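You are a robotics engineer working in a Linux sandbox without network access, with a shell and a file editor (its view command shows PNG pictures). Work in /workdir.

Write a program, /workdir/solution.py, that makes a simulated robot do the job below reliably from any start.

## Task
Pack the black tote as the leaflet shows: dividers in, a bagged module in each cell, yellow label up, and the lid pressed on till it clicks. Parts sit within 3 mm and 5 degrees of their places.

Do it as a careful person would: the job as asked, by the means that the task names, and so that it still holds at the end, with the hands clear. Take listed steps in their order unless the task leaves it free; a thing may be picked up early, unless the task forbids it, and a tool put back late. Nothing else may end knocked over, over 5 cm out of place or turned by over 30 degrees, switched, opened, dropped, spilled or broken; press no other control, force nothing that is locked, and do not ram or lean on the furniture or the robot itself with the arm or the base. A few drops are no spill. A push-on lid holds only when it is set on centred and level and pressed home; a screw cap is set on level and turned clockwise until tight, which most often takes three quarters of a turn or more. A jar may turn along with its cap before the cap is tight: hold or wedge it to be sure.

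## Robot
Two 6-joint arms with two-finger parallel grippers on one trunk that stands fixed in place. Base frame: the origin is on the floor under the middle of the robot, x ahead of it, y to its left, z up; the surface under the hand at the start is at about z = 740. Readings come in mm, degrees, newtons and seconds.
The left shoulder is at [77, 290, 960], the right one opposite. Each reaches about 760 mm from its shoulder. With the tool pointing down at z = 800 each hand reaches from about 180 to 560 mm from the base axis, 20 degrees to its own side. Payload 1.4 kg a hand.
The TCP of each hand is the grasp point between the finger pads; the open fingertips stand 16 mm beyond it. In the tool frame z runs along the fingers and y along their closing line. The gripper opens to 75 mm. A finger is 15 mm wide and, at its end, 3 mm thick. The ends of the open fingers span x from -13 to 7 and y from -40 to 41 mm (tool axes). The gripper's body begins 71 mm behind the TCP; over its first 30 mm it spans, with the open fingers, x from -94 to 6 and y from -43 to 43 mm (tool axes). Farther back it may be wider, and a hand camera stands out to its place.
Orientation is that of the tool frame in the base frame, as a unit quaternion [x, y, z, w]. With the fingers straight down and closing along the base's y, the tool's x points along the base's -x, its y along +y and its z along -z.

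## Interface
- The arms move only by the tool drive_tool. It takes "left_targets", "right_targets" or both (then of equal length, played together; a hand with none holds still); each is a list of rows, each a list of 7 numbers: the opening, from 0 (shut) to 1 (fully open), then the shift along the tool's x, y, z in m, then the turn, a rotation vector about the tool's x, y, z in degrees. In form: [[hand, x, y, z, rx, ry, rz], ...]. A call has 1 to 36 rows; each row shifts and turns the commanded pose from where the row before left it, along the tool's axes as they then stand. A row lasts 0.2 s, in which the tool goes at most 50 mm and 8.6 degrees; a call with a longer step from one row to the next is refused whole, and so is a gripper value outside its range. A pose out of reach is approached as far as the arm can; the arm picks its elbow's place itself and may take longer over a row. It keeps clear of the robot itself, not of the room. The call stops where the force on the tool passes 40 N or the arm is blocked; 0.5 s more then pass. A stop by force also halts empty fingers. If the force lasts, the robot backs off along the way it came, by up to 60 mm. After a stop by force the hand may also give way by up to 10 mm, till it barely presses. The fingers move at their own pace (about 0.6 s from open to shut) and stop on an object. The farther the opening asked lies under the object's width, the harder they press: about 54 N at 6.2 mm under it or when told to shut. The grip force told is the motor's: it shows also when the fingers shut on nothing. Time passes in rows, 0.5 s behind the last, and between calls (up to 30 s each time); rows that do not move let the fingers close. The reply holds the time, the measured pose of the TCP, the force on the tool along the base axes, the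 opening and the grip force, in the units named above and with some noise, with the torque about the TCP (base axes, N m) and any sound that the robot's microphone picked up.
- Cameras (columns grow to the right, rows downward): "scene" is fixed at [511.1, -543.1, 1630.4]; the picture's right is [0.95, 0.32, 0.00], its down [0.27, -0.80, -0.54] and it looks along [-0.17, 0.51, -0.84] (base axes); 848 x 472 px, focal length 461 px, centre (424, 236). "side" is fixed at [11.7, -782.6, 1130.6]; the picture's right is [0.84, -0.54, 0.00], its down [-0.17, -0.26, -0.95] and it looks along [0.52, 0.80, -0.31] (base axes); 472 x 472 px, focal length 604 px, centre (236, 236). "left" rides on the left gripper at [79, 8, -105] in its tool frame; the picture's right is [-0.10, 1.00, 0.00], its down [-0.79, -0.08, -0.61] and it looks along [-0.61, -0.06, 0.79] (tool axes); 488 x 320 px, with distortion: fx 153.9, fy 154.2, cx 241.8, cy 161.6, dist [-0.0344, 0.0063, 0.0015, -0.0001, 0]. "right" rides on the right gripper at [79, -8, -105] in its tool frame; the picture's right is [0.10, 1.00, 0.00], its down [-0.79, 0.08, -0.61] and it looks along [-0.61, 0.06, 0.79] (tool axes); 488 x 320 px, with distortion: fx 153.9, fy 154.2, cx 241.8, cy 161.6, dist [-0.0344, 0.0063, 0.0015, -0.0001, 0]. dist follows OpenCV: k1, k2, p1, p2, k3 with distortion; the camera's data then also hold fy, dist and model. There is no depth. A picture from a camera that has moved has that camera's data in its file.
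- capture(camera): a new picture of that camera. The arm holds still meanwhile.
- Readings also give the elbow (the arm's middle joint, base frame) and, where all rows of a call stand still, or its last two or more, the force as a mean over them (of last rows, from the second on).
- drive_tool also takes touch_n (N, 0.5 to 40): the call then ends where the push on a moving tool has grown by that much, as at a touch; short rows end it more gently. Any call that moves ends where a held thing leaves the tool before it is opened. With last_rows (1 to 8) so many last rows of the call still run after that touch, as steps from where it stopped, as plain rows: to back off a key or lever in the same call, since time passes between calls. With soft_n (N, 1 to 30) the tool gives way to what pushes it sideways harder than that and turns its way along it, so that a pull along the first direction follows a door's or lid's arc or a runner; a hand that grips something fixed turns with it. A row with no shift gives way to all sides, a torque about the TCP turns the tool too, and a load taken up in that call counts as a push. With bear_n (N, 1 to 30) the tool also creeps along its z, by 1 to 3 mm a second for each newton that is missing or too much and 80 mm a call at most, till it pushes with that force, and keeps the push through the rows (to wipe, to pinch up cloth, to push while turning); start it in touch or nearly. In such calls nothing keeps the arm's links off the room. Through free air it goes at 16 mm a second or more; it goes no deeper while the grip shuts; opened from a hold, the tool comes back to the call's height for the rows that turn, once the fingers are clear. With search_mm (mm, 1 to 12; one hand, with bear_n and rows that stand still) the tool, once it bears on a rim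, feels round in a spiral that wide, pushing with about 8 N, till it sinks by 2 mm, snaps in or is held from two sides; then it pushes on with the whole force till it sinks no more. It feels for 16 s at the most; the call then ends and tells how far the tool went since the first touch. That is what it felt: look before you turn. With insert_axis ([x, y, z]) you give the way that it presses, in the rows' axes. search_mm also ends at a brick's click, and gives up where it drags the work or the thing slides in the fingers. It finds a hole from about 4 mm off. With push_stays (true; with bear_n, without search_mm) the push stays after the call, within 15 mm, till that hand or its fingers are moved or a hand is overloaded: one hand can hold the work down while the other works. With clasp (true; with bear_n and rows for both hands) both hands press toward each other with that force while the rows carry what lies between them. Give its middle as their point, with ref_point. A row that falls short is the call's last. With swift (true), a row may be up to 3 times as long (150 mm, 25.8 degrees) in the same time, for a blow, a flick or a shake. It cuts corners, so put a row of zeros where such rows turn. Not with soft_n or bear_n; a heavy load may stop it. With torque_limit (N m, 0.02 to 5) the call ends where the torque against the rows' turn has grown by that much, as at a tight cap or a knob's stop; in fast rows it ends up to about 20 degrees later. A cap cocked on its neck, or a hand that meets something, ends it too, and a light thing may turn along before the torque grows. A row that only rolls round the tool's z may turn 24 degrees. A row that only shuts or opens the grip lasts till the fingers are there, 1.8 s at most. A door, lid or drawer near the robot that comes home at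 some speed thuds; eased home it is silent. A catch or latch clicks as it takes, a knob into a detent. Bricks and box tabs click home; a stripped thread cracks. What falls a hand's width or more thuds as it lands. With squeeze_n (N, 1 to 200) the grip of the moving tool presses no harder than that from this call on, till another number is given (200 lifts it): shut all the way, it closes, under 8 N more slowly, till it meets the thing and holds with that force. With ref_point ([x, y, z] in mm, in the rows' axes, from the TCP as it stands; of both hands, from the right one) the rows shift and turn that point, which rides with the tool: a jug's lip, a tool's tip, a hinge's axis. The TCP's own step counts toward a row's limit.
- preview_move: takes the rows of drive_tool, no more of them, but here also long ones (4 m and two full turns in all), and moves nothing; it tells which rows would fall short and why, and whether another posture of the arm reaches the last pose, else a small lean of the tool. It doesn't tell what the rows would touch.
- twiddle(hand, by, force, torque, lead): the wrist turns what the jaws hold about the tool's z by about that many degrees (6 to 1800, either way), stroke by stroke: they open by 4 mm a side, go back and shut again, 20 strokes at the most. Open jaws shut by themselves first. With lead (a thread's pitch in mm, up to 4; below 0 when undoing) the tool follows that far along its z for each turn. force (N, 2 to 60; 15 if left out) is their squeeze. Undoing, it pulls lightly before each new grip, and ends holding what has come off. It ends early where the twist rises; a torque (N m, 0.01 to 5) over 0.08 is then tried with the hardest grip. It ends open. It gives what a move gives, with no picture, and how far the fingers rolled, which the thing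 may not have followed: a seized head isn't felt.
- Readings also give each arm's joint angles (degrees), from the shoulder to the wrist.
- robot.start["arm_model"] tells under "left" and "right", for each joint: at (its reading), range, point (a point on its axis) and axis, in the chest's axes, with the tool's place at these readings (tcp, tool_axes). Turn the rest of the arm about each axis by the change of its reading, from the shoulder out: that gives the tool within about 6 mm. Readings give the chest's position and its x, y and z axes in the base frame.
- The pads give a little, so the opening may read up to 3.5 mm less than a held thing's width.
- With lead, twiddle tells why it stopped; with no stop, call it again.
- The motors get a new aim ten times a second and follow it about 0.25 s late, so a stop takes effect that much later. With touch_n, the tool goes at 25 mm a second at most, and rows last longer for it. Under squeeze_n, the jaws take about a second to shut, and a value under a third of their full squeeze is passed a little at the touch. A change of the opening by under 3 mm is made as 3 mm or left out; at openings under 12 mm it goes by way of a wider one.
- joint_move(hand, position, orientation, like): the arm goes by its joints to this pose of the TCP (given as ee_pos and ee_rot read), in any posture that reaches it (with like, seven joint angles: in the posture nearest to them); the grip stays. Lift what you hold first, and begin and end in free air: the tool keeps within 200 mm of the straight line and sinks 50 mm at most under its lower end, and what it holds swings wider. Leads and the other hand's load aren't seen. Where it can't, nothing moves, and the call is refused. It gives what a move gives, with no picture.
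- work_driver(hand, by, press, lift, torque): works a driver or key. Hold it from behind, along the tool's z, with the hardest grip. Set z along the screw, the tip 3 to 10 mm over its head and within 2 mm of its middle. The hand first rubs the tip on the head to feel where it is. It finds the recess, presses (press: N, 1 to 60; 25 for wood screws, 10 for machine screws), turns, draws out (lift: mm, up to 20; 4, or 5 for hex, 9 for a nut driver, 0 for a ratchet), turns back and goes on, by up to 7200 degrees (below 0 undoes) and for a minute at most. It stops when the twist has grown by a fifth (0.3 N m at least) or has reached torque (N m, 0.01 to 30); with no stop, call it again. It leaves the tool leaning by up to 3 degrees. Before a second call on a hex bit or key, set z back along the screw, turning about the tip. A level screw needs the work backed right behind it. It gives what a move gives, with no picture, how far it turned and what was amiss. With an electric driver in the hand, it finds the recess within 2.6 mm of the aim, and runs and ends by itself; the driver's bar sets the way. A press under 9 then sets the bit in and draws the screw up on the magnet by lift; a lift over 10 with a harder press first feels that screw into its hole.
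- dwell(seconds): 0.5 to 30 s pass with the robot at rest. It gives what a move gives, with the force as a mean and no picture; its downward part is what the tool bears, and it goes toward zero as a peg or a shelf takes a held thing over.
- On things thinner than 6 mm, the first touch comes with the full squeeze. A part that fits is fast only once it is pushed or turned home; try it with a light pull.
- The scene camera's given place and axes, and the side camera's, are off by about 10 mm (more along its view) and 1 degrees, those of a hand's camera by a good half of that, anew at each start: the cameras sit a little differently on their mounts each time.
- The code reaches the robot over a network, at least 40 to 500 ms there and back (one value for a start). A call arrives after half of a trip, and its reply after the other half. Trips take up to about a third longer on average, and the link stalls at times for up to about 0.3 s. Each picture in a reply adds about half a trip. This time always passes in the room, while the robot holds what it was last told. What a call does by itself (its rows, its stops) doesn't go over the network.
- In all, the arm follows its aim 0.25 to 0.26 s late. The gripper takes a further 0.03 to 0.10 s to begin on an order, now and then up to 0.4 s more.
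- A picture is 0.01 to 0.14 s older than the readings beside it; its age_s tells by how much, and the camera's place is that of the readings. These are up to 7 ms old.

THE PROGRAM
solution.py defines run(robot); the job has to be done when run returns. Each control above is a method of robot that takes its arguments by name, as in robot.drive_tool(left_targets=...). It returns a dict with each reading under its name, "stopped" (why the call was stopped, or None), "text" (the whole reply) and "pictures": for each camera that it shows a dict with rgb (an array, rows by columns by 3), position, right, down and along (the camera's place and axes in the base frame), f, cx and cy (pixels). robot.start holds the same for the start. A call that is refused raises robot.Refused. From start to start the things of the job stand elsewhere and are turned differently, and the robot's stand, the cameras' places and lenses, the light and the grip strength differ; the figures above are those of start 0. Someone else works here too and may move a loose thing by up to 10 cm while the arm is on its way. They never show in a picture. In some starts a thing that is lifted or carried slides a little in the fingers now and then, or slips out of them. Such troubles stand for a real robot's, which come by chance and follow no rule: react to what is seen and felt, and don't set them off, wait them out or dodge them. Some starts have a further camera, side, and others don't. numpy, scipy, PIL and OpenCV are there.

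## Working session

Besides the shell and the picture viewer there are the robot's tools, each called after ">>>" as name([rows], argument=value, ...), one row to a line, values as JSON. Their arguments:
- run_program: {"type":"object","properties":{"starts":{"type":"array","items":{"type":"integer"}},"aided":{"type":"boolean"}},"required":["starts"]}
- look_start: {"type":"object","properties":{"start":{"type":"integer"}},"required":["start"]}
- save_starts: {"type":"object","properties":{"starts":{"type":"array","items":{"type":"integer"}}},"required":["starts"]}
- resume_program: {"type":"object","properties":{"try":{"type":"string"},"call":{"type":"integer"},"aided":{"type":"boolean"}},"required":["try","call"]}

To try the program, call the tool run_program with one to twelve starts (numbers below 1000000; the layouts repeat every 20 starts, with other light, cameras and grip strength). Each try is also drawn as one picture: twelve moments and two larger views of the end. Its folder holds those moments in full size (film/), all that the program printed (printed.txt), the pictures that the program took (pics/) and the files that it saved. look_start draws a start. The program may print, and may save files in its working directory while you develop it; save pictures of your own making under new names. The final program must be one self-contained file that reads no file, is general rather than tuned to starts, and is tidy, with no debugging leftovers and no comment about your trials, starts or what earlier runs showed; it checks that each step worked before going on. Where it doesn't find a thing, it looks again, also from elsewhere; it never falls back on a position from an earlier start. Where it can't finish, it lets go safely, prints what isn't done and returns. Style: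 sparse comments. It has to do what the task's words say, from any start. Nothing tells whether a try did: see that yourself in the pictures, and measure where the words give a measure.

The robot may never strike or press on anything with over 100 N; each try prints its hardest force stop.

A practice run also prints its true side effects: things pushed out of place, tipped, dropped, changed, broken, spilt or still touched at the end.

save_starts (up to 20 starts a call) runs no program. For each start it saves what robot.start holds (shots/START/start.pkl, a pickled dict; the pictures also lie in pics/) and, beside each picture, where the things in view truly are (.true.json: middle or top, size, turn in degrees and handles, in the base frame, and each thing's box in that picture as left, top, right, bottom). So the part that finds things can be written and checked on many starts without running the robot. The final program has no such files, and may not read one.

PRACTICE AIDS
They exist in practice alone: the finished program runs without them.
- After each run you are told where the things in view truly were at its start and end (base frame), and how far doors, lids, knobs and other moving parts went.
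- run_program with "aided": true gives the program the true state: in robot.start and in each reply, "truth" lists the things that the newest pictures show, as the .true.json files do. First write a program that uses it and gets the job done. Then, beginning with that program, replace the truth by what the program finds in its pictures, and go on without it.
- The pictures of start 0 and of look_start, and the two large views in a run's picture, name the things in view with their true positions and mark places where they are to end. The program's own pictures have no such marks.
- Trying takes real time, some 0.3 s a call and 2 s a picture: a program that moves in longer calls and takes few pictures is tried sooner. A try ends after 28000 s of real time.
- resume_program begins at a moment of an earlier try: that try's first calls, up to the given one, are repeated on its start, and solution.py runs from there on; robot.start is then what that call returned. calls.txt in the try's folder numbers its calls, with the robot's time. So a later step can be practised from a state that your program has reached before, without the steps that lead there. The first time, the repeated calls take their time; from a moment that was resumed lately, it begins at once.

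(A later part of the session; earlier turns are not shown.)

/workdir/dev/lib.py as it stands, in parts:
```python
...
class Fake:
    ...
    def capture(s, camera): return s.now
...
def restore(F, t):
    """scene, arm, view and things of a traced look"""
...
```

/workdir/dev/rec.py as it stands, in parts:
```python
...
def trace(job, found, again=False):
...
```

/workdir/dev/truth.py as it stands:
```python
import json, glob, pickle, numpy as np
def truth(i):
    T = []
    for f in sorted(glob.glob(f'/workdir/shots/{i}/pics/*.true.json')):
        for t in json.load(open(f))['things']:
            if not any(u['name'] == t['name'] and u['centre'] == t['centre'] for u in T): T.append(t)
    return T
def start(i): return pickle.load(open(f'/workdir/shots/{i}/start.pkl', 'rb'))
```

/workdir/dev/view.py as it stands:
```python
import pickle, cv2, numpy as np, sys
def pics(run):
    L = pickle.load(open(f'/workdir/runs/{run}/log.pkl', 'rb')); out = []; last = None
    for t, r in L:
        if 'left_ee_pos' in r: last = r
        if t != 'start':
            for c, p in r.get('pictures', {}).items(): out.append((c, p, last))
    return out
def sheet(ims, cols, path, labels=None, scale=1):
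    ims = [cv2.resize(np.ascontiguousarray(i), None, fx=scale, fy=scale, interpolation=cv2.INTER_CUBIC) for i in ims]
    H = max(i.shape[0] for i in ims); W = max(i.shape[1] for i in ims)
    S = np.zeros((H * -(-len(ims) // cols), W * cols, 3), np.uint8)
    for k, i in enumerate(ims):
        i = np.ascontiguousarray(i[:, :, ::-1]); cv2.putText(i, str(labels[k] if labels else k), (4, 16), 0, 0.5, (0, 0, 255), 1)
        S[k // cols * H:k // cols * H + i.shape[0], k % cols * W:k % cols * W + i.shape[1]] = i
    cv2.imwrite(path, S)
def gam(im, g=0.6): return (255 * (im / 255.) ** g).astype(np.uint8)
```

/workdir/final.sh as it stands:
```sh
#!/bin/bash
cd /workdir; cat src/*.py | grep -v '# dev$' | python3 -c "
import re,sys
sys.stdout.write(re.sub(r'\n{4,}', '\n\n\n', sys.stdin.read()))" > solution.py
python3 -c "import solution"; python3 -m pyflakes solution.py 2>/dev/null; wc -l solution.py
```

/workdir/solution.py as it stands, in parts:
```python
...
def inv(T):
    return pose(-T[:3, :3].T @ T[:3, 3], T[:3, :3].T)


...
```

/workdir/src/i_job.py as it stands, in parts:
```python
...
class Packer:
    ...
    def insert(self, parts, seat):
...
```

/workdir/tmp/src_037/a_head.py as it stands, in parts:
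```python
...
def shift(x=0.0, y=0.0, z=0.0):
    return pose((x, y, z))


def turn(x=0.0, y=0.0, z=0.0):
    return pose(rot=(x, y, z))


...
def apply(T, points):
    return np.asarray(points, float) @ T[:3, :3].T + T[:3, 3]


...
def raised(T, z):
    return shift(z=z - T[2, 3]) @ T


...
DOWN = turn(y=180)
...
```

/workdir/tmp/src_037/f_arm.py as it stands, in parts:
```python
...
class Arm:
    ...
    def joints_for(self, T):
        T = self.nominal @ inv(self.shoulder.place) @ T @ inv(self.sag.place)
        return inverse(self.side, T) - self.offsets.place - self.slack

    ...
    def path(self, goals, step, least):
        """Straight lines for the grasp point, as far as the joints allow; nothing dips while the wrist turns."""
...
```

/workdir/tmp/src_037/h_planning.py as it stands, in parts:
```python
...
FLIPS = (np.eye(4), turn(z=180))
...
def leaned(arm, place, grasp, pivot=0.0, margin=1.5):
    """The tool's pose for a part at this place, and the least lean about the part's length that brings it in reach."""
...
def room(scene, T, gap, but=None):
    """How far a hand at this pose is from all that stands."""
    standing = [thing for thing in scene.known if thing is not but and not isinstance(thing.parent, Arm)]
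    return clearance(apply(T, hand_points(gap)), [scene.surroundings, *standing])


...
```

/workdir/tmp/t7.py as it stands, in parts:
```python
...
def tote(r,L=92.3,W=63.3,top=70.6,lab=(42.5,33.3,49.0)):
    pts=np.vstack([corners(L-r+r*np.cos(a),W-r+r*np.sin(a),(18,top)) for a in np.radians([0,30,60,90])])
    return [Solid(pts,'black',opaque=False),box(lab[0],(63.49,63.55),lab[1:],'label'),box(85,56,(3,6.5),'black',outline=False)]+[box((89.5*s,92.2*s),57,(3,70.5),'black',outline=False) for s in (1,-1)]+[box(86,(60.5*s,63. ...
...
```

```bash
cd /workdir && python3 - <<'E'
import numpy as np
np.set_printoptions(precision=1,suppress=True,linewidth=200)
R=np.load('tmp/posture.npy')
L=R[R[:,2]==1]; print('left',len(L),'rms',np.sqrt((L[:,-1]**2).mean())); print(L)
print(R[np.isin(R[:,0]%20,(6,8,9,14,17))&(R[:,2]==-1)][:,[0,3,4,5,8,9,10,11,12]])
E
for r in runs/032_start{66,69,74,88}; do echo $r; grep -E 'plan module' $r/log.txt | cut -c1-170; done
```

```text
left 23 rms 0.9153481954101299
[[402.  277.    1.   29.2  49.9 829.5 480.1  30.8  46.5  44.5   0.4  -0.3   0.5]
 [402.  323.    1.   35.7  73.  819.9 480.1  30.8  15.5  44.5   0.4  -1.3   1.4]
 [406.  282.    1.   67.3  62.1 836.4 530.2  29.8  46.5  44.5   0.3   0.7   0.7]
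 [408.  283.    1.   50.8  51.  839.4 530.8  29.7  46.5  44.5   0.7  -0.2   0.7]
 [409.  306.    1.   44.7  32.6 837.2 530.1  30.1  46.5  44.5   0.4  -0.6   0.7]
 [412.  250.    1.   31.8  87.4 835.5 430.1  81.   46.5  44.5  -0.6  -0.5   0.8]
 [412.  299.    1.   32.   98.8 825.5 430.1  81.   15.5  44.5  -0.6  -1.5   1.6]
 [415.  276.    1.   34.3  49.  832.2 479.1 -21.   46.5  44.5  -0.6   0.5   0.8]
 [419.  258.    1.   12.3  53.9 836.  479.5  80.9  46.5  44.5   0.    0.6   0.6]
 [419.  308.    1.   30.   82.1 825.9 479.5  80.9  15.5  44.5   0.   -0.4   0.4]
 [419.  360.    1.   37.1  95.8 825.3 479.5  80.9 -15.5  44.5   1.   -0.4   1.1]
 [404.  261.    1.   36.6  58.6 836.5 480.  -19.8  46.5  44.5  -0.5  -0.8   0.9]
 [410.  280.    1.   42.5  64.8 831.1 480.   30.9  46.5  44.5   0.5  -0.4   0.7]
 [413.  279.    1.   26.8  56.7 831.1 479.8  29.2  46.5  44.5   0.8   0.3   0.8]
 [413.  335.    1.   33.5  77.5 818.6 479.8  29.2  15.5  44.5  -0.2  -0.7   0.7]
 [416.  252.    1.   21.7  76.4 829.  429.1  79.9  46.5  44.5   0.4  -0.4   0.6]
 [416.  301.    1.   21.3  88.9 821.3 429.1  79.9  15.5  44.5   0.4  -0.4   0.6]
 [416.  377.    1.   21.   98.9 820.9 429.1  79.9 -15.5  44.5  -0.4   0.6   0.7]
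 [416.  423.    1.   21.2 107.1 830.3 429.1  79.9 -46.5  44.5   0.6  -0.4   0.7]
 [418.  269.    1.   35.7  53.2 833.1 479.6 -20.8  46.5  44.5  -1.1   1.3   1.7]
 [426.  261.    1.   67.3  61.  836.6 529.2  30.   46.5  44.5   0.3   0.5   0.6]
 [428.  281.    1.   51.2  51.  837.  529.8  31.   46.5  44.5  -1.3   0.5   1.4]
 [429.  294.    1.   44.4  38.2 840.5 530.2  29.8  46.5  44.5   0.3   0.7   0.7]]
[[406.   51.8  47.9 827.2  15.5  44.5   0.3  -0.3   0.5]
 [406.   44.9  53.7 827.6 -15.5  44.5   0.7  -1.3   1.5]
 [406.   36.8  51.3 837.3 -46.5  44.5  -0.3   0.7   0.7]
 [406.   41.1  45.1 836.9  46.5 -44.5   0.3   1.3   1.4]
 [406.   45.   52.8 828.1  15.5 -44.5   0.3  -0.7   0.7]
 [406.   37.1  61.1 825.5 -15.5 -44.5   0.7   0.3   0.7]
 [406.   21.8  60.1 833.9 -46.5 -44.5   0.7  -0.7   0.9]
 [408.   50.7  49.3 831.3  15.5  44.5  -0.3  -2.2   2.2]
 [408.   45.1  52.4 829.4 -15.5  44.5   1.3   0.8   1.6]
 [408.   37.4  56.2 838.8 -46.5  44.5  -0.7  -0.2   0.7]
 [408.   40.6  50.  834.   46.5 -44.5  -1.3   0.2   1.3]
 [408.   20.1  50.9 826.8  15.5 -44.5   0.7   0.2   0.7]
 [408.   30.   55.4 828.9 -15.5 -44.5   0.3  -0.8   0.9]
 [408.   12.4  47.5 836.1 -46.5 -44.5   0.3  -0.8   0.9]
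 [414.   50.   39.9 826.1  46.5  44.5  -0.4   0.6   0.7]
 [414.   19.1  53.9 820.1  15.5  44.5  -1.4  -0.4   1.5]
 [414.   19.2  54.4 820.5 -15.5  44.5   1.4  -0.4   1.5]
 [414.    7.8  55.5 831.4 -46.5  44.5   0.4   0.6   0.7]
 [414.   28.7  39.7 828.6  46.5 -44.5  -0.4   1.4   1.5]
 [414.    1.5  52.1 818.9  15.5 -44.5  -0.4   0.4   0.6]
 [414.    9.3  60.8 820.9 -15.5 -44.5   0.4   0.4   0.6]
 [414.    9.2  74.9 831.1 -46.5 -44.5   0.4   0.4   0.6]
 [417.   58.5  31.4 838.   46.5  44.5  -0.3  -1.7   1.7]
 [417.   57.7  38.1 830.5  15.5  44.5   0.7  -0.7   0.9]
 [417.   50.3  50.1 832.9 -15.5  44.5   1.3   0.3   1.4]
 [417.   10.   52.9 834.8 -46.5  44.5   1.3   0.3   1.4]
 [417.   58.1  33.9 823.2  46.5 -44.5   2.7  -0.3   2.7]
 [417.   39.6  34.8 832.1  15.5 -44.5  -0.3  -1.3   1.4]
 [417.   42.8  45.1 823.2 -15.5 -44.5   0.3  -0.3   0.5]
 [417.   58.1  77.5 829.1 -46.5 -44.5  -1.7  -0.3   1.7]
 [409.   38.8  31.9 827.3  15.5  44.5   2.4  -0.6   2.5]
 [409.   50.1  55.6 815.  -15.5  44.5   0.6   0.4   0.7]
 [409.   42.2  57.5 825.9 -46.5  44.5  -0.4   0.4   0.6]
 [409.   65.6  41.9 821.6  46.5 -44.5  -0.6   1.6   1.7]
 [409.   49.6  49.5 817.9  15.5 -44.5  -1.6  -1.4   2.1]
 [409.   18.6  50.7 817.4 -15.5 -44.5   0.6  -0.4   0.7]
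 [409.    4.   43.5 829.6 -46.5 -44.5   0.6   0.6   0.8]
 [426.   51.8  46.6 829.5  15.5  44.5  -0.7  -0.5   0.8]
 [426.   44.6  51.7 827.4 -15.5  44.5   0.7   0.5   0.8]
 [426.   37.   50.3 840.2 -46.5  44.5   0.7   0.5   0.8]
 [426.   41.4  45.  837.6  46.5 -44.5  -0.7   0.5   0.8]
 [426.   44.6  51.7 826.8  15.5 -44.5  -0.7   0.5   0.8]
 [426.   37.2  60.5 827.6 -15.5 -44.5   0.7  -0.5   0.8]
 [426.   22.   55.2 836.4 -46.5 -44.5   0.7   0.5   0.8]
 [428.   51.9  52.8 833.7  15.5  44.5  -2.3  -1.5   2.8]
 [428.   45.4  51.7 832.2 -15.5  44.5   1.3  -1.5   2. ]
 [428.   37.8  55.7 843.5 -46.5  44.5  -0.7   0.5   0.8]
 [428.   41.   50.5 837.6  46.5 -44.5  -1.3   1.5   2. ]
 [428.   21.1  51.  828.5  15.5 -44.5  -0.3   0.5   0.6]
 [428.   29.9  54.6 830.7 -15.5 -44.5   0.3  -0.5   0.6]
 [428.   12.1  45.8 841.6 -46.5 -44.5   0.3   1.5   1.5]
 [429.   49.2  32.9 820.6  15.5  44.5   2.3   0.7   2.4]
 [429.   49.4  51.2 822.4 -15.5  44.5   1.7   1.7   2.4]
 [429.   41.5  57.3 830.2 -46.5  44.5   0.7   2.7   2.7]
 [429.   65.1  41.  823.5  46.5 -44.5   0.3   0.3   0.5]
 [429.   49.4  48.9 817.3  15.5 -44.5  -0.7  -1.7   1.8]
 [429.   18.8  50.8 820.9 -15.5 -44.5  -0.3   0.3   0.5]
 [429.    4.2  47.6 831.2 -46.5 -44.5  -0.3   0.3   0.5]
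 [434.   49.4  39.  830.8  46.5  44.5  -0.5   0.4   0.7]
 [434.   34.   50.3 821.4  15.5  44.5  -0.5  -0.6   0.8]
 [434.   19.3  54.1 822.4 -15.5  44.5   0.5   0.4   0.7]
 [434.    9.3  57.9 833.  -46.5  44.5   0.5   0.4   0.7]
 [434.   29.6  40.9 831.5  46.5 -44.5   0.5   0.6   0.8]
 [434.    1.4  52.5 819.5  15.5 -44.5  -0.5   1.6   1.7]
 [434.    8.9  60.9 822.4 -15.5 -44.5   0.5  -0.4   0.7]
 [434.    8.9  74.5 833.9 -46.5 -44.5   0.5   0.6   0.8]
 [437.   57.9  31.8 838.4  46.5  44.5   3.6   0.3   3.6]
 [437.   57.3  36.  831.   15.5  44.5   0.6  -0.7   0.9]
 [437.   50.7  51.7 834.7 -15.5  44.5   0.4   1.3   1.4]
 [437.   10.5  49.9 834.5 -46.5  44.5  -0.6   0.3   0.7]
 [437.   57.8  33.1 824.8  46.5 -44.5  -1.4   0.7   1.6]
 [437.   48.9  34.3 823.2  15.5 -44.5  -0.4   0.7   0.8]
 [437.   42.9  53.6 825.8 -15.5 -44.5  -0.6   0.7   0.9]
 [437.   57.5  76.6 831.3 -46.5 -44.5   0.4   0.7   0.8]]
runs/032_start66
p45 plan module 7.30 (left,[-13.0 0.0 58.6],[98.0 -0.0 151.0])
p59 plan module 4.22 (right,[-25.0 0.0 61.4],[0.0 -50.0 0.0])
p73 plan module 2.48 (right,[-13.0 0.0 62.3],[0.0 -43.0 0.0])
p85 plan module 3.62 (right,[0.0 0.0 62.9],[54.1 -0.0 171.7])
p99 plan module 6.91 (right,[13.0 0.0 60.3],[0.0 40.0 0.0])
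p111 plan module 4.25 (right,[0.0 0.0 62.3],[66.0 -0.0 167.5])
p125 plan module 4.96 (right,[0.0 0.0 62.9],[0.0 -35.0 0.0])
p137 plan module 8.30 (right,[0.0 0.0 63.3],[31.3 -0.0 177.3])
runs/032_start69
p45 plan module 17.01 (left,[-13.0 0.0 62.3],[66.0 -0.0 167.5])
p61 plan module 6.63 (right,[-25.0 0.0 60.3],[-61.6 0.0 169.1])
p69 plan module 3.77 (right,[-24.3 0.0 58.6],[61.7 0.2 -169.1])
p83 plan module 3.69 (right,[-25.0 0.0 61.4],[0.0 -50.0 0.0])
p97 plan module 2.48 (right,[-13.0 0.0 62.3],[0.0 -43.0 0.0])
p113 plan module 6.39 (right,[13.0 0.0 58.6],[0.0 -66.0 0.0])
p127 plan module 3.86 (right,[-25.0 0.0 61.4],[0.0 -50.0 0.0])
p141 plan module 2.46 (right,[13.0 -0.0 62.1],[-31.3 0.0 177.3])
p155 plan module 3.47 (right,[13.0 0.0 62.0],[0.0 -0.0 0.0])
runs/032_start74
p50 plan module 7.00 (right,[13.0 -0.0 61.4],[76.1 -0.0 163.1])
p62 plan module 1.56 (right,[0.0 0.0 62.9],[0.0 -35.0 0.0])
p74 plan module 0.41 (right,[0.0 0.0 63.3],[0.0 -20.0 0.0])
p88 plan module 0.28 (right,[0.0 0.0 62.9],[0.0 -10.0 0.0])
p102 plan module 4.43 (right,[0.0 0.0 61.5],[-46.6 0.0 173.9])
p118 plan module 0.60 (right,[0.0 0.0 62.0],[0.0 -0.0 180.0])
p134 plan module 0.28 (right,[0.0 0.0 62.9],[0.0 -10.0 0.0])
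p148 plan module 0.29 (right,[0.0 0.0 62.9],[0.0 -10.0 0.0])
runs/032_start88
p45 plan module 3.23 (left,[0.0 0.0 61.4],[0.0 -50.0 0.0])
p57 plan module 3.95 (right,[25.0 -0.0 61.4],[76.1 -0.0 163.1])
p71 plan module 2.00 (right,[0.0 0.0 62.3],[66.0 -0.0 167.5])
p83 plan module 1.21 (right,[0.0 0.0 62.9],[54.1 -0.0 171.7])
p97 plan module 4.76 (right,[13.0 0.0 60.3],[0.0 40.0 0.0])
p113 plan module 1.88 (right,[0.0 0.0 62.1],[0.0 20.0 0.0])
p127 plan module 1.16 (right,[0.0 0.0 63.3],[43.5 -0.0 174.7])
p139 plan module 3.24 (right,[13.0 -0.0 62.9],[15.7 -0.0 179.3])
```

```bash
cd /workdir && cat > dev/t_far.py <<'E'
"""Lean and release height for each grip at layout 17's far cells."""
import sys; sys.path.insert(0,'/workdir/dev')
from lib import *
run=sys.argv[1]; F=Fake(run); TR=pickle.load(open(f'/workdir/runs/{run}/trace.pkl','rb'))
t=TR[int(sys.argv[2])]; sc,arm,v=restore(F,t); arm=sc.arms[1]; part=sc.modules[0]
for a in sc.arms: a.held=None
for side in (1,-1):
    goal=sc.tote.T@shift(side*45.1,-46.5,7); print('goal',goal[:3,3])
    for flip,offset,pitch in itertools.product((0,1),(25,32),(50,58,66,74,82,-50,-58,-66,-74)):
        tool=turn(y=-pitch)@DOWN; tip=apply(tool,[(6.7,0,16),(-3.2,0,16)])[:,2].min()
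        best=[]
        for o in (offset,-offset):
            g=part.middle@FLIPS[flip]@shift(o,0,29-12-tip)@tool
            T,lean=leaned(arm,raised(goal,775),g,0,1.5); best.append((lean,o,g))
        lean,o,g=min(best,key=cheapest)
        if lean>12: continue
        h=next((z for z in range(0,90) if room(sc,leaned(arm,raised(goal,747+z),g,0)[0],27)>0.5),99)
        T=leaned(arm,raised(goal,747+h+7),g,0)
        ly=[leaned(arm,raised(goal,747+h+7)@turn(z=y),g,0)[1] for y in (-2,2)]
        print(f'flip {flip} off {o} pitch {pitch}: lean {lean} at release {T[1]} with yaw 2: {min(ly)} free from h {h} joints',arm.joints_for(T[0]).round(0))
E
python3 dev/t_far.py 032_start97 64
```

```text
goal [627.72 -22.66 747.  ]
flip 0 off -25 pitch 50: lean 8.75 at release 8.25 with yaw 2: 6.75 free from h 5 joints [ 17.  73.  34.  46.  45. -68.]
flip 0 off -25 pitch 58: lean 6.75 at release 6.75 with yaw 2: 4.75 free from h 21 joints [ 15.  73.  33.  45.  36. -67.]
flip 0 off -25 pitch 66: lean 4.5 at release 5.0 with yaw 2: 2.75 free from h 44 joints [ 13.  73.  33.  43.  28. -64.]
flip 0 off -25 pitch 74: lean 1.0 at release 2.75 with yaw 2: 0.0 free from h 79 joints [ 11.  72.  33.  38.  20. -57.]
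flip 0 off 25 pitch 82: lean 0.0 at release 0.0 with yaw 2: 0.0 free from h 99 joints [ 15.  70.  44.   2.  17. -28.]
flip 0 off -32 pitch 50: lean 8.5 at release 7.75 with yaw 2: 6.25 free from h 0 joints [ 16.  74.  33.  47.  45. -69.]
flip 0 off -32 pitch 58: lean 6.5 at release 6.25 with yaw 2: 4.25 free from h 9 joints [ 14.  75.  33.  45.  36. -68.]
flip 0 off -32 pitch 66: lean 4.5 at release 4.75 with yaw 2: 2.0 free from h 29 joints [ 12.  74.  34.  42.  28. -65.]
flip 0 off -32 pitch 74: lean 1.25 at release 2.0 with yaw 2: 0.0 free from h 57 joints [ 11.  74.  33.  38.  20. -58.]
flip 0 off 32 pitch 82: lean 0.0 at release 0.0 with yaw 2: 0.0 free from h 99 joints [ 16.  70.  43.   1.  18. -27.]
flip 1 off 25 pitch -50: lean 7.75 at release 8.0 with yaw 2: 5.5 free from h 42 joints [ 11.  77.  33.  50.  43. 103.]
flip 1 off 25 pitch -58: lean 7.25 at release 7.5 with yaw 2: 4.25 free from h 57 joints [ 10.  78.  33.  47.  35. 104.]
flip 1 off 25 pitch -66: lean 6.75 at release 6.5 with yaw 2: 2.0 free from h 71 joints [  9.  79.  33.  43.  27. 108.]
flip 1 off 25 pitch -74: lean 5.0 at release 3.0 with yaw 2: 9.75 free from h 82 joints [  9.  81.  33.  36.  19. 115.]
flip 1 off 32 pitch -50: lean 7.75 at release 8.25 with yaw 2: 5.5 free from h 48 joints [ 10.  76.  34.  51.  43. 102.]
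flip 1 off 32 pitch -58: lean 7.25 at release 7.75 with yaw 2: 4.25 free from h 59 joints [  9.  77.  33.  48.  35. 103.]
flip 1 off 32 pitch -66: lean 7.0 at release 6.75 with yaw 2: 2.0 free from h 72 joints [  9.  79.  33.  44.  27. 106.]
flip 1 off 32 pitch -74: lean 5.75 at release 3.75 with yaw 2: 10.5 free from h 82 joints [  8.  81.  33.  38.  19. 113.]
goal [ 627.89 -112.86  747.  ]
flip 0 off -25 pitch 50: lean 7.5 at release 6.75 with yaw 2: 5.25 free from h 0 joints [  7.  73.  33.  58.  42. -81.]
flip 0 off 25 pitch 58: lean 6.25 at release 6.0 with yaw 2: 4.5 free from h 9 joints [ 11.  74.  33.  50.  35. -74.]
flip 0 off 25 pitch 66: lean 5.0 at release 4.75 with yaw 2: 2.75 free from h 14 joints [  9.  76.  33.  47.  26. -72.]
flip 0 off 25 pitch 74: lean 3.0 at release 2.75 with yaw 2: 0.0 free from h 18 joints [  7.  78.  33.  42.  18. -68.]
flip 0 off 25 pitch 82: lean 0.0 at release 0.0 with yaw 2: 0.0 free from h 24 joints [  6.  77.  41.  24.  10. -54.]
flip 0 off -32 pitch 50: lean 7.5 at release 7.0 with yaw 2: 5.5 free from h 4 joints [  7.  73.  33.  59.  41. -82.]
flip 0 off 32 pitch 58: lean 6.25 at release 6.0 with yaw 2: 4.5 free from h 9 joints [ 11.  74.  33.  49.  35. -72.]
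flip 0 off 32 pitch 66: lean 4.75 at release 4.5 with yaw 2: 2.5 free from h 15 joints [ 10.  76.  33.  46.  27. -71.]
flip 0 off 32 pitch 74: lean 2.5 at release 2.5 with yaw 2: 0.0 free from h 18 joints [  8.  78.  34.  40.  18. -66.]
flip 0 off 32 pitch 82: lean 0.0 at release 0.0 with yaw 2: 0.0 free from h 24 joints [  7.  76.  43.  19.  11. -51.]
flip 1 off -25 pitch -50: lean 7.75 at release 8.0 with yaw 2: 6.0 free from h 42 joints [ 7. 77. 33. 55. 42. 97.]
flip 1 off -25 pitch -58: lean 8.0 at release 8.25 with yaw 2: 5.5 free from h 56 joints [ 6. 78. 33. 53. 34. 97.]
flip 1 off -25 pitch -66: lean 8.75 at release 8.5 with yaw 2: 4.5 free from h 70 joints [ 5. 79. 33. 49. 26. 98.]
flip 1 off -25 pitch -74: lean 9.25 at release 7.75 with yaw 2: 1.75 free from h 88 joints [  5.  80.  33.  45.  18. 102.]
flip 1 off -32 pitch -50: lean 7.75 at release 8.0 with yaw 2: 6.0 free from h 44 joints [ 7. 76. 33. 54. 42. 98.]
flip 1 off -32 pitch -58: lean 7.75 at release 8.0 with yaw 2: 5.5 free from h 58 joints [ 6. 78. 33. 52. 34. 99.]
flip 1 off -32 pitch -66: lean 8.25 at release 8.0 with yaw 2: 4.25 free from h 74 joints [  6.  79.  33.  49.  26. 100.]
flip 1 off -32 pitch -74: lean 8.5 at release 7.0 with yaw 2: 1.0 free from h 99 joints [  6.  79.  33.  45.  18. 104.]
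```

```bash
cd /workdir && cat > dev/m_release.py <<'E'
"""Re-poses the held module (lean, yaw, foot offset, height) by the true state, lets go and prints where it lands."""
import json, os
import numpy as np
from scipy.spatial.transform import Rotation as R
def pose(p=(0, 0, 0), r=(0, 0, 0)):
    T = np.eye(4); T[:3, :3] = R.from_rotvec(r, degrees=True).as_matrix(); T[:3, 3] = p; return T
def read(r):
    T = pose(r['right_ee_pos']); T[:3, :3] = R.from_quat(r['right_ee_rot']).as_matrix(); return T
def twist(T): return np.r_[T[:3, 3], R.from_matrix(T[:3, :3]).as_rotvec(degrees=True)]
def run(robot):
    queue = json.load(open('/workdir/tmp/queue.json')); job = queue.pop(0); json.dump(queue, open('/workdir/tmp/queue.json', 'w'))
    dlean, dyaw, dx, dz, gap = job
    robot.capture(camera='left')
    def state(r):
        tr = r['truth']; c = np.array([x['centre'] for x in tr if 'short' in x['name'] or 'black' in x['name']][0])
        m = min([x for x in tr if 'module' in x['name']], key=lambda x: np.hypot(*np.subtract(x['centre'], r['right_ee_pos'])[:2]))
        return np.array(m['centre']), [m['centre'][0] - c[0] - 46.5, abs(m['centre'][1] - c[1]) - 44.5, m['centre'][2] - 776, m['yaw'], m['tilt']]
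    r = robot.dwell(seconds=1); centre, s0 = state(r); foot = centre + [3.4, 0, -29]
    goal = pose(foot + [dx, 0, dz]) @ pose(r=(0, 0, dyaw)) @ pose(r=(0, dlean, 0)) @ pose(-foot) @ read(r)
    for k in range(5 if any(job[:4]) else 0):
        d = twist(np.linalg.inv(read(r)) @ goal) * (1 if k == 0 else 0.6)
        r = robot.drive_tool(right_targets=[[0.0, *map(float, d[:3] / 3000), *map(float, d[3:] / 3)]] * 3 + [[0.0] * 7] * 2)
    r = robot.dwell(seconds=1.5); s1 = state(r)[1]; left = twist(np.linalg.inv(read(r)) @ goal).round(1)
    r1 = robot.drive_tool(right_targets=[[gap / 75, 0, 0, 0, 0, 0, 0]] * 2)
    line = f"{job} start {s0} held {s1} elbow {r['right_joint angles'][3]} left {left} hand moved {np.subtract(r1['right_ee_pos'], r['right_ee_pos']).round(1)} LANDED {state(robot.dwell(seconds=1))[1]}"
    print(line); open('/workdir/tmp/releases.txt', 'a').write(line + '\n')
E
cp dev/m_release.py solution.py; echo '[[0,0,0,0,24],[2,-2,0,0,24],[2,2,0,0,24]]' > tmp/queue.json; rm -f tmp/releases.txt
```

```text
(no output)
```

>>> resume_program(try="052_start437", call=308, aided=true)

```text
start 437: the program ran to its end; ended at 509 s after 5 calls; force stops 0; side effects: none; picture: runs/053_start437/film.png
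truly, at the start (base frame, mm): short divider middle [488.0, 210.0, 772.0], turned -82.0 degrees; long divider middle [527.0, 216.0, 772.0], turned -82.0 degrees; long divider middle [562.0, 221.0, 772.0], turned -82.0 degrees; long divider middle [598.0, 227.0, 772.0], turned -82.0 degrees; bagged module middle [482.0, -366.0, 774.0], turned -79.0 degrees; bagged module middle [535.0, -356.0, 774.0], turned -79.0 degrees; bagged module middle [588.0, -346.0, 774.0], turned -79.0 degrees; bagged module middle [641.0, -336.0, 774.0], turned -79.0 degrees; bagged module middle [501.0, -468.0, 774.0], turned -79.0 degrees; bagged module middle [554.0, -458.0, 774.0], turned -79.0 degrees; bagged module middle [608.0, -448.0, 774.0], turned -79.0 degrees; bagged module middle [661.0, -438.0, 774.0], turned -79.0 degrees; blue lid middle [396.0, -69.0, 758.0], turned -83.0 degrees; scrap tray middle [495.0, 600.0, 754.0], turned -93.0 degrees; divider holder middle [543.0, 219.0, 751.0], turned -82.0 degrees; bag holder middle [571.0, -402.0, 747.0], turned -79.0 degrees
truly, at the end (base frame, mm): short divider middle [579.0, -69.0, 773.0], turned 0.0 degrees; long divider middle [579.0, -69.0, 773.0], turned -90.0 degrees; long divider middle [609.0, -69.0, 773.0], turned -90.0 degrees; long divider middle [547.0, -68.0, 773.0], turned -90.0 degrees; bagged module middle [629.0, -25.0, 776.0], turned 90.0 degrees; bagged module middle [535.0, -356.0, 774.0], turned -79.0 degrees; bagged module middle [588.0, -346.0, 774.0], turned -79.0 degrees; bagged module middle [641.0, -336.0, 774.0], turned -79.0 degrees; bagged module middle [501.0, -468.0, 774.0], turned -79.0 degrees; bagged module middle [554.0, -458.0, 774.0], turned -79.0 degrees; bagged module middle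 [608.0, -448.0, 774.0], turned -79.0 degrees; bagged module middle [661.0, -438.0, 774.0], turned -79.0 degrees; blue lid middle [396.0, -69.0, 758.0], turned -83.0 degrees; black tote middle [579.0, -70.0, 777.0], turned -90.0 degrees; divider holder middle [543.0, 219.0, 751.0], turned -82.0 degrees; tote leaflet middle [829.0, -97.0, 873.0], turned -97.0 degrees
[0, 0, 0, 0, 24] start [np.float64(-4.5), np.float64(-0.5), 29.0, 90.0, 5] held [np.float64(-4.5), np.float64(-0.5), 29.0, 90.0, 5] elbow 32.3 left [-0.1 -0.  -0.1 -0.   0.  -0. ] hand moved [-0.3  0.5  0. ] LANDED [np.float64(3.5), np.float64(-0.5), 0.0, 90.0, 0]
```

```bash
cd /workdir && sed -i 's/return np.array(m\[.centre.\]), \[m\[.centre.\]\[0\] - c\[0\] - 46.5, abs(m\[.centre.\]\[1\] - c\[1\]) - 44.5,/return np.array(m["centre"]), [float(m["centre"][0] - c[0] - 46.5), float(abs(m["centre"][1] - c[1]) - 44.5),/' dev/m_release.py && cp dev/m_release.py solution.py; echo '[[-1,0,2,0,24],[-1.5,0,3.5,0,24],[2,2,0,0,24],[2,-2,0,0,24]]' > tmp/queue.json
```

```text
(no output)
```

>>> resume_program(try="052_start437", call=308, aided=true)

```text
start 437: the program ran to its end; ended at 518 s after 10 calls; force stops 0; side effects: none; picture: runs/054_start437/film.png
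truly, at the start (base frame, mm): short divider middle [488.0, 210.0, 772.0], turned -82.0 degrees; long divider middle [527.0, 216.0, 772.0], turned -82.0 degrees; long divider middle [562.0, 221.0, 772.0], turned -82.0 degrees; long divider middle [598.0, 227.0, 772.0], turned -82.0 degrees; bagged module middle [482.0, -366.0, 774.0], turned -79.0 degrees; bagged module middle [535.0, -356.0, 774.0], turned -79.0 degrees; bagged module middle [588.0, -346.0, 774.0], turned -79.0 degrees; bagged module middle [641.0, -336.0, 774.0], turned -79.0 degrees; bagged module middle [501.0, -468.0, 774.0], turned -79.0 degrees; bagged module middle [554.0, -458.0, 774.0], turned -79.0 degrees; bagged module middle [608.0, -448.0, 774.0], turned -79.0 degrees; bagged module middle [661.0, -438.0, 774.0], turned -79.0 degrees; blue lid middle [396.0, -69.0, 758.0], turned -83.0 degrees; scrap tray middle [495.0, 600.0, 754.0], turned -93.0 degrees; divider holder middle [543.0, 219.0, 751.0], turned -82.0 degrees; bag holder middle [571.0, -402.0, 747.0], turned -79.0 degrees
truly, at the end (base frame, mm): short divider middle [579.0, -69.0, 773.0], turned 0.0 degrees; long divider middle [579.0, -69.0, 773.0], turned -90.0 degrees; long divider middle [609.0, -69.0, 773.0], turned -90.0 degrees; long divider middle [547.0, -68.0, 773.0], turned -90.0 degrees; bagged module middle [627.0, -24.0, 776.0], turned 88.0 degrees; bagged module middle [535.0, -356.0, 774.0], turned -79.0 degrees; bagged module middle [588.0, -346.0, 774.0], turned -79.0 degrees; bagged module middle [641.0, -336.0, 774.0], turned -79.0 degrees; bagged module middle [501.0, -468.0, 774.0], turned -79.0 degrees; bagged module middle [554.0, -458.0, 774.0], turned -79.0 degrees; bagged module middle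 [608.0, -448.0, 774.0], turned -79.0 degrees; bagged module middle [661.0, -438.0, 774.0], turned -79.0 degrees; blue lid middle [396.0, -69.0, 758.0], turned -83.0 degrees; black tote middle [579.0, -70.0, 777.0], turned -90.0 degrees; divider holder middle [543.0, 219.0, 751.0], turned -82.0 degrees; tote leaflet middle [829.0, -97.0, 873.0], turned -97.0 degrees
[-1, 0, 2, 0, 24] start [-4.5, -0.5, 29.0, 90.0, 5] held [-4.5, -0.5, 26.0, 90.0, 6] elbow 35.3 left [-1.9 -1.7 -1.5  0.3 -0.  -0.1] hand moved [ 0.3  0.2 -0.1] LANDED [1.5, 0.5, 0.0, 88.0, 0]
```

>>> resume_program(try="052_start437", call=308, aided=true)

```text
start 437: the program ran to its end; ended at 518 s after 10 calls; force stops 0; side effects: none; picture: runs/055_start437/film.png
truly, at the start (base frame, mm): short divider middle [488.0, 210.0, 772.0], turned -82.0 degrees; long divider middle [527.0, 216.0, 772.0], turned -82.0 degrees; long divider middle [562.0, 221.0, 772.0], turned -82.0 degrees; long divider middle [598.0, 227.0, 772.0], turned -82.0 degrees; bagged module middle [482.0, -366.0, 774.0], turned -79.0 degrees; bagged module middle [535.0, -356.0, 774.0], turned -79.0 degrees; bagged module middle [588.0, -346.0, 774.0], turned -79.0 degrees; bagged module middle [641.0, -336.0, 774.0], turned -79.0 degrees; bagged module middle [501.0, -468.0, 774.0], turned -79.0 degrees; bagged module middle [554.0, -458.0, 774.0], turned -79.0 degrees; bagged module middle [608.0, -448.0, 774.0], turned -79.0 degrees; bagged module middle [661.0, -438.0, 774.0], turned -79.0 degrees; blue lid middle [396.0, -69.0, 758.0], turned -83.0 degrees; scrap tray middle [495.0, 600.0, 754.0], turned -93.0 degrees; divider holder middle [543.0, 219.0, 751.0], turned -82.0 degrees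; bag holder middle [571.0, -402.0, 747.0], turned -79.0 degrees
truly, at the end (base frame, mm): short divider middle [579.0, -69.0, 773.0], turned 0.0 degrees; long divider middle [580.0, -69.0, 773.0], turned -90.0 degrees; long divider middle [610.0, -68.0, 773.0], turned -90.0 degrees; long divider middle [548.0, -68.0, 773.0], turned -90.0 degrees; bagged module middle [629.0, -24.0, 776.0], turned 90.0 degrees; bagged module middle [535.0, -356.0, 774.0], turned -79.0 degrees; bagged module middle [588.0, -346.0, 774.0], turned -79.0 degrees; bagged module middle [641.0, -336.0, 774.0], turned -79.0 degrees; bagged module middle [501.0, -468.0, 774.0], turned -79.0 degrees; bagged module middle [554.0, -458.0, 774.0], turned -79.0 degrees; bagged module middle [608.0, -448.0, 774.0], turned -79.0 degrees; bagged module middle [661.0, -438.0, 774.0], turned -79.0 degrees; blue lid middle [396.0, -69.0, 758.0], turned -83.0 degrees; black tote middle [579.0, -69.0, 777.0], turned -90.0 degrees; divider holder middle [543.0, 219.0, 751.0], turned -82.0 degrees; tote leaflet middle [829.0, -97.0, 873.0], turned -97.0 degrees
[-1.5, 0, 3.5, 0, 24] start [-4.5, -0.5, 29.0, 90.0, 5] held [-1.5, 0.5, 30.0, 90.0, 7] elbow 36.4 left [ 1.1  0.3  0.2 -0.1  0.2 -0. ] hand moved [-0.4 -0.2 -2.9] LANDED [3.5, 0.5, 0.0, 90.0, 0]
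```

>>> resume_program(try="052_start437", call=308, aided=true)

```text
start 437: the program ran to its end; ended at 518 s after 10 calls; force stops 0; side effects: none; picture: runs/056_start437/film.png
truly, at the start (base frame, mm): short divider middle [488.0, 210.0, 772.0], turned -82.0 degrees; long divider middle [527.0, 216.0, 772.0], turned -82.0 degrees; long divider middle [562.0, 221.0, 772.0], turned -82.0 degrees; long divider middle [598.0, 227.0, 772.0], turned -82.0 degrees; bagged module middle [482.0, -366.0, 774.0], turned -79.0 degrees; bagged module middle [535.0, -356.0, 774.0], turned -79.0 degrees; bagged module middle [588.0, -346.0, 774.0], turned -79.0 degrees; bagged module middle [641.0, -336.0, 774.0], turned -79.0 degrees; bagged module middle [501.0, -468.0, 774.0], turned -79.0 degrees; bagged module middle [554.0, -458.0, 774.0], turned -79.0 degrees; bagged module middle [608.0, -448.0, 774.0], turned -79.0 degrees; bagged module middle [661.0, -438.0, 774.0], turned -79.0 degrees; blue lid middle [396.0, -69.0, 758.0], turned -83.0 degrees; scrap tray middle [495.0, 600.0, 754.0], turned -93.0 degrees; divider holder middle [543.0, 219.0, 751.0], turned -82.0 degrees; bag holder middle [571.0, -402.0, 747.0], turned -79.0 degrees
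truly, at the end (base frame, mm): short divider middle [579.0, -69.0, 773.0], turned 0.0 degrees; long divider middle [579.0, -69.0, 773.0], turned -90.0 degrees; long divider middle [610.0, -69.0, 773.0], turned -90.0 degrees; long divider middle [547.0, -69.0, 773.0], turned -90.0 degrees; bagged module middle [627.0, -24.0, 776.0], turned 89.0 degrees; bagged module middle [535.0, -356.0, 774.0], turned -79.0 degrees; bagged module middle [588.0, -346.0, 774.0], turned -79.0 degrees; bagged module middle [641.0, -336.0, 774.0], turned -79.0 degrees; bagged module middle [501.0, -468.0, 774.0], turned -79.0 degrees; bagged module middle [554.0, -458.0, 774.0], turned -79.0 degrees; bagged module middle [608.0, -448.0, 774.0], turned -79.0 degrees; bagged module middle [661.0, -438.0, 774.0], turned -79.0 degrees; blue lid middle [396.0, -69.0, 758.0], turned -83.0 degrees; black tote middle [579.0, -70.0, 777.0], turned -90.0 degrees; divider holder middle [543.0, 219.0, 751.0], turned -82.0 degrees; tote leaflet middle [829.0, -97.0, 873.0], turned -97.0 degrees
[2, 2, 0, 0, 24] start [-4.5, -0.5, 29.0, 90.0, 5] held [-3.5, -1.5, 27.0, 92.0, 7] elbow 13.9 left [-2.8  1.7 -0.8 -1.8  0.   2.6] hand moved [-17.2  -3.7  -3.1] LANDED [1.5, 0.5, 0.0, 89.0, 0]
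```

```bash
cd /workdir; cat tmp/releases.txt
```

```text
[0, 0, 0, 0, 24] start [np.float64(-4.5), np.float64(-0.5), 29.0, 90.0, 5] held [np.float64(-4.5), np.float64(-0.5), 29.0, 90.0, 5] elbow 32.3 left [-0.1 -0.  -0.1 -0.   0.  -0. ] hand moved [-0.3  0.5  0. ] LANDED [np.float64(3.5), np.float64(-0.5), 0.0, 90.0, 0]
[-1, 0, 2, 0, 24] start [-4.5, -0.5, 29.0, 90.0, 5] held [-4.5, -0.5, 26.0, 90.0, 6] elbow 35.3 left [-1.9 -1.7 -1.5  0.3 -0.  -0.1] hand moved [ 0.3  0.2 -0.1] LANDED [1.5, 0.5, 0.0, 88.0, 0]
[-1.5, 0, 3.5, 0, 24] start [-4.5, -0.5, 29.0, 90.0, 5] held [-1.5, 0.5, 30.0, 90.0, 7] elbow 36.4 left [ 1.1  0.3  0.2 -0.1  0.2 -0. ] hand moved [-0.4 -0.2 -2.9] LANDED [3.5, 0.5, 0.0, 90.0, 0]
[2, 2, 0, 0, 24] start [-4.5, -0.5, 29.0, 90.0, 5] held [-3.5, -1.5, 27.0, 92.0, 7] elbow 13.9 left [-2.8  1.7 -0.8 -1.8  0.   2.6] hand moved [-17.2  -3.7  -3.1] LANDED [1.5, 0.5, 0.0, 89.0, 0]
```

```bash
cd /workdir && echo '[[1.8,-2.5,1.2,0,24],[1.5,-2.5,2,1,24],[2.5,-3,0.8,-1,24]]' > tmp/queue.json
```

```text
(no output)
```

>>> resume_program(try="052_start437", call=308, aided=true)

```text
start 437: the program ran to its end; ended at 518 s after 10 calls; force stops 0; side effects: none; picture: runs/057_start437/film.png
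truly, at the start (base frame, mm): short divider middle [488.0, 210.0, 772.0], turned -82.0 degrees; long divider middle [527.0, 216.0, 772.0], turned -82.0 degrees; long divider middle [562.0, 221.0, 772.0], turned -82.0 degrees; long divider middle [598.0, 227.0, 772.0], turned -82.0 degrees; bagged module middle [482.0, -366.0, 774.0], turned -79.0 degrees; bagged module middle [535.0, -356.0, 774.0], turned -79.0 degrees; bagged module middle [588.0, -346.0, 774.0], turned -79.0 degrees; bagged module middle [641.0, -336.0, 774.0], turned -79.0 degrees; bagged module middle [501.0, -468.0, 774.0], turned -79.0 degrees; bagged module middle [554.0, -458.0, 774.0], turned -79.0 degrees; bagged module middle [608.0, -448.0, 774.0], turned -79.0 degrees; bagged module middle [661.0, -438.0, 774.0], turned -79.0 degrees; blue lid middle [396.0, -69.0, 758.0], turned -83.0 degrees; scrap tray middle [495.0, 600.0, 754.0], turned -93.0 degrees; divider holder middle [543.0, 219.0, 751.0], turned -82.0 degrees; bag holder middle [571.0, -402.0, 747.0], turned -79.0 degrees
truly, at the end (base frame, mm): short divider middle [579.0, -69.0, 773.0], turned 0.0 degrees; long divider middle [579.0, -69.0, 773.0], turned -90.0 degrees; long divider middle [610.0, -69.0, 773.0], turned -90.0 degrees; long divider middle [547.0, -68.0, 773.0], turned -90.0 degrees; bagged module middle [628.0, -25.0, 776.0], turned 91.0 degrees; bagged module middle [535.0, -356.0, 774.0], turned -79.0 degrees; bagged module middle [588.0, -346.0, 774.0], turned -79.0 degrees; bagged module middle [641.0, -336.0, 774.0], turned -79.0 degrees; bagged module middle [501.0, -468.0, 774.0], turned -79.0 degrees; bagged module middle [554.0, -458.0, 774.0], turned -79.0 degrees; bagged module middle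 [608.0, -448.0, 774.0], turned -79.0 degrees; bagged module middle [661.0, -438.0, 774.0], turned -79.0 degrees; blue lid middle [396.0, -69.0, 758.0], turned -83.0 degrees; black tote middle [579.0, -69.0, 777.0], turned -90.0 degrees; divider holder middle [543.0, 219.0, 751.0], turned -82.0 degrees; tote leaflet middle [829.0, -97.0, 873.0], turned -97.0 degrees
[1.8, -2.5, 1.2, 0, 24] start [-4.5, -0.5, 29.0, 90.0, 5] held [-1.5, 0.5, 31.0, 88.0, 4] elbow 32.8 left [ 1.7  0.4  0.9 -0.1  0.1  0.3] hand moved [-0.7 -0.3 -2.8] LANDED [2.5, -0.5, 0.0, 91.0, 0]
```

>>> resume_program(try="052_start437", call=308, aided=true)

```text
start 437: the program ran to its end; ended at 518 s after 10 calls; force stops 0; side effects: none; picture: runs/058_start437/film.png
truly, at the start (base frame, mm): short divider middle [488.0, 210.0, 772.0], turned -82.0 degrees; long divider middle [527.0, 216.0, 772.0], turned -82.0 degrees; long divider middle [562.0, 221.0, 772.0], turned -82.0 degrees; long divider middle [598.0, 227.0, 772.0], turned -82.0 degrees; bagged module middle [482.0, -366.0, 774.0], turned -79.0 degrees; bagged module middle [535.0, -356.0, 774.0], turned -79.0 degrees; bagged module middle [588.0, -346.0, 774.0], turned -79.0 degrees; bagged module middle [641.0, -336.0, 774.0], turned -79.0 degrees; bagged module middle [501.0, -468.0, 774.0], turned -79.0 degrees; bagged module middle [554.0, -458.0, 774.0], turned -79.0 degrees; bagged module middle [608.0, -448.0, 774.0], turned -79.0 degrees; bagged module middle [661.0, -438.0, 774.0], turned -79.0 degrees; blue lid middle [396.0, -69.0, 758.0], turned -83.0 degrees; scrap tray middle [495.0, 600.0, 754.0], turned -93.0 degrees; divider holder middle [543.0, 219.0, 751.0], turned -82.0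 degrees; bag holder middle [571.0, -402.0, 747.0], turned -79.0 degrees
truly, at the end (base frame, mm): short divider middle [579.0, -69.0, 773.0], turned 0.0 degrees; long divider middle [579.0, -69.0, 773.0], turned -90.0 degrees; long divider middle [610.0, -69.0, 773.0], turned -90.0 degrees; long divider middle [547.0, -68.0, 773.0], turned -90.0 degrees; bagged module middle [623.0, -24.0, 776.0], turned 91.0 degrees; bagged module middle [535.0, -356.0, 774.0], turned -79.0 degrees; bagged module middle [588.0, -346.0, 774.0], turned -79.0 degrees; bagged module middle [641.0, -336.0, 774.0], turned -79.0 degrees; bagged module middle [501.0, -468.0, 774.0], turned -79.0 degrees; bagged module middle [554.0, -458.0, 774.0], turned -79.0 degrees; bagged module middle [608.0, -448.0, 774.0], turned -79.0 degrees; bagged module middle [661.0, -438.0, 774.0], turned -79.0 degrees; blue lid middle [396.0, -69.0, 758.0], turned -83.0 degrees; black tote middle [579.0, -69.0, 777.0], turned -90.0 degrees; divider holder middle [543.0, 219.0, 751.0], turned -82.0 degrees; tote leaflet middle [829.0, -97.0, 873.0], turned -97.0 degrees
[1.5, -2.5, 2, 1, 24] start [-4.5, -0.5, 29.0, 90.0, 5] held [-2.5, -0.5, 26.0, 87.0, 3] elbow 34.4 left [-3.3 -1.5 -2.2 -0.  -0.2 -0.6] hand moved [-0.2  0.   0.1] LANDED [-2.5, 0.5, 0.0, 91.0, 0]
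```

>>> resume_program(try="052_start437", call=308, aided=true)

```text
start 437: the program ran to its end; ended at 518 s after 10 calls; force stops 0; side effects: none; picture: runs/059_start437/film.png
truly, at the start (base frame, mm): short divider middle [488.0, 210.0, 772.0], turned -82.0 degrees; long divider middle [527.0, 216.0, 772.0], turned -82.0 degrees; long divider middle [562.0, 221.0, 772.0], turned -82.0 degrees; long divider middle [598.0, 227.0, 772.0], turned -82.0 degrees; bagged module middle [482.0, -366.0, 774.0], turned -79.0 degrees; bagged module middle [535.0, -356.0, 774.0], turned -79.0 degrees; bagged module middle [588.0, -346.0, 774.0], turned -79.0 degrees; bagged module middle [641.0, -336.0, 774.0], turned -79.0 degrees; bagged module middle [501.0, -468.0, 774.0], turned -79.0 degrees; bagged module middle [554.0, -458.0, 774.0], turned -79.0 degrees; bagged module middle [608.0, -448.0, 774.0], turned -79.0 degrees; bagged module middle [661.0, -438.0, 774.0], turned -79.0 degrees; blue lid middle [396.0, -69.0, 758.0], turned -83.0 degrees; scrap tray middle [495.0, 600.0, 754.0], turned -93.0 degrees; divider holder middle [543.0, 219.0, 751.0], turned -82.0 degrees; bag holder middle [571.0, -402.0, 747.0], turned -79.0 degrees
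truly, at the end (base frame, mm): short divider middle [579.0, -69.0, 773.0], turned 0.0 degrees; long divider middle [579.0, -69.0, 773.0], turned -90.0 degrees; long divider middle [610.0, -69.0, 773.0], turned -90.0 degrees; long divider middle [547.0, -68.0, 773.0], turned -90.0 degrees; bagged module middle [627.0, -25.0, 776.0], turned 90.0 degrees; bagged module middle [535.0, -356.0, 774.0], turned -79.0 degrees; bagged module middle [588.0, -346.0, 774.0], turned -79.0 degrees; bagged module middle [641.0, -336.0, 774.0], turned -79.0 degrees; bagged module middle [501.0, -468.0, 774.0], turned -79.0 degrees; bagged module middle [554.0, -458.0, 774.0], turned -79.0 degrees; bagged module middle [608.0, -448.0, 774.0], turned -79.0 degrees; bagged module middle [661.0, -438.0, 774.0], turned -79.0 degrees; blue lid middle [396.0, -69.0, 758.0], turned -83.0 degrees; black tote middle [579.0, -69.0, 777.0], turned -90.0 degrees; divider holder middle [543.0, 219.0, 751.0], turned -82.0 degrees; tote leaflet middle [829.0, -97.0, 873.0], turned -97.0 degrees
[2.5, -3, 0.8, -1, 24] start [-4.5, -0.5, 29.0, 90.0, 5] held [-1.5, 0.5, 25.0, 87.0, 3] elbow 31.9 left [-2.   0.  -1.9  0.   0.1 -0.1] hand moved [0.6 0.1 6.1] LANDED [1.5, -0.5, 0.0, 90.0, 0]
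```

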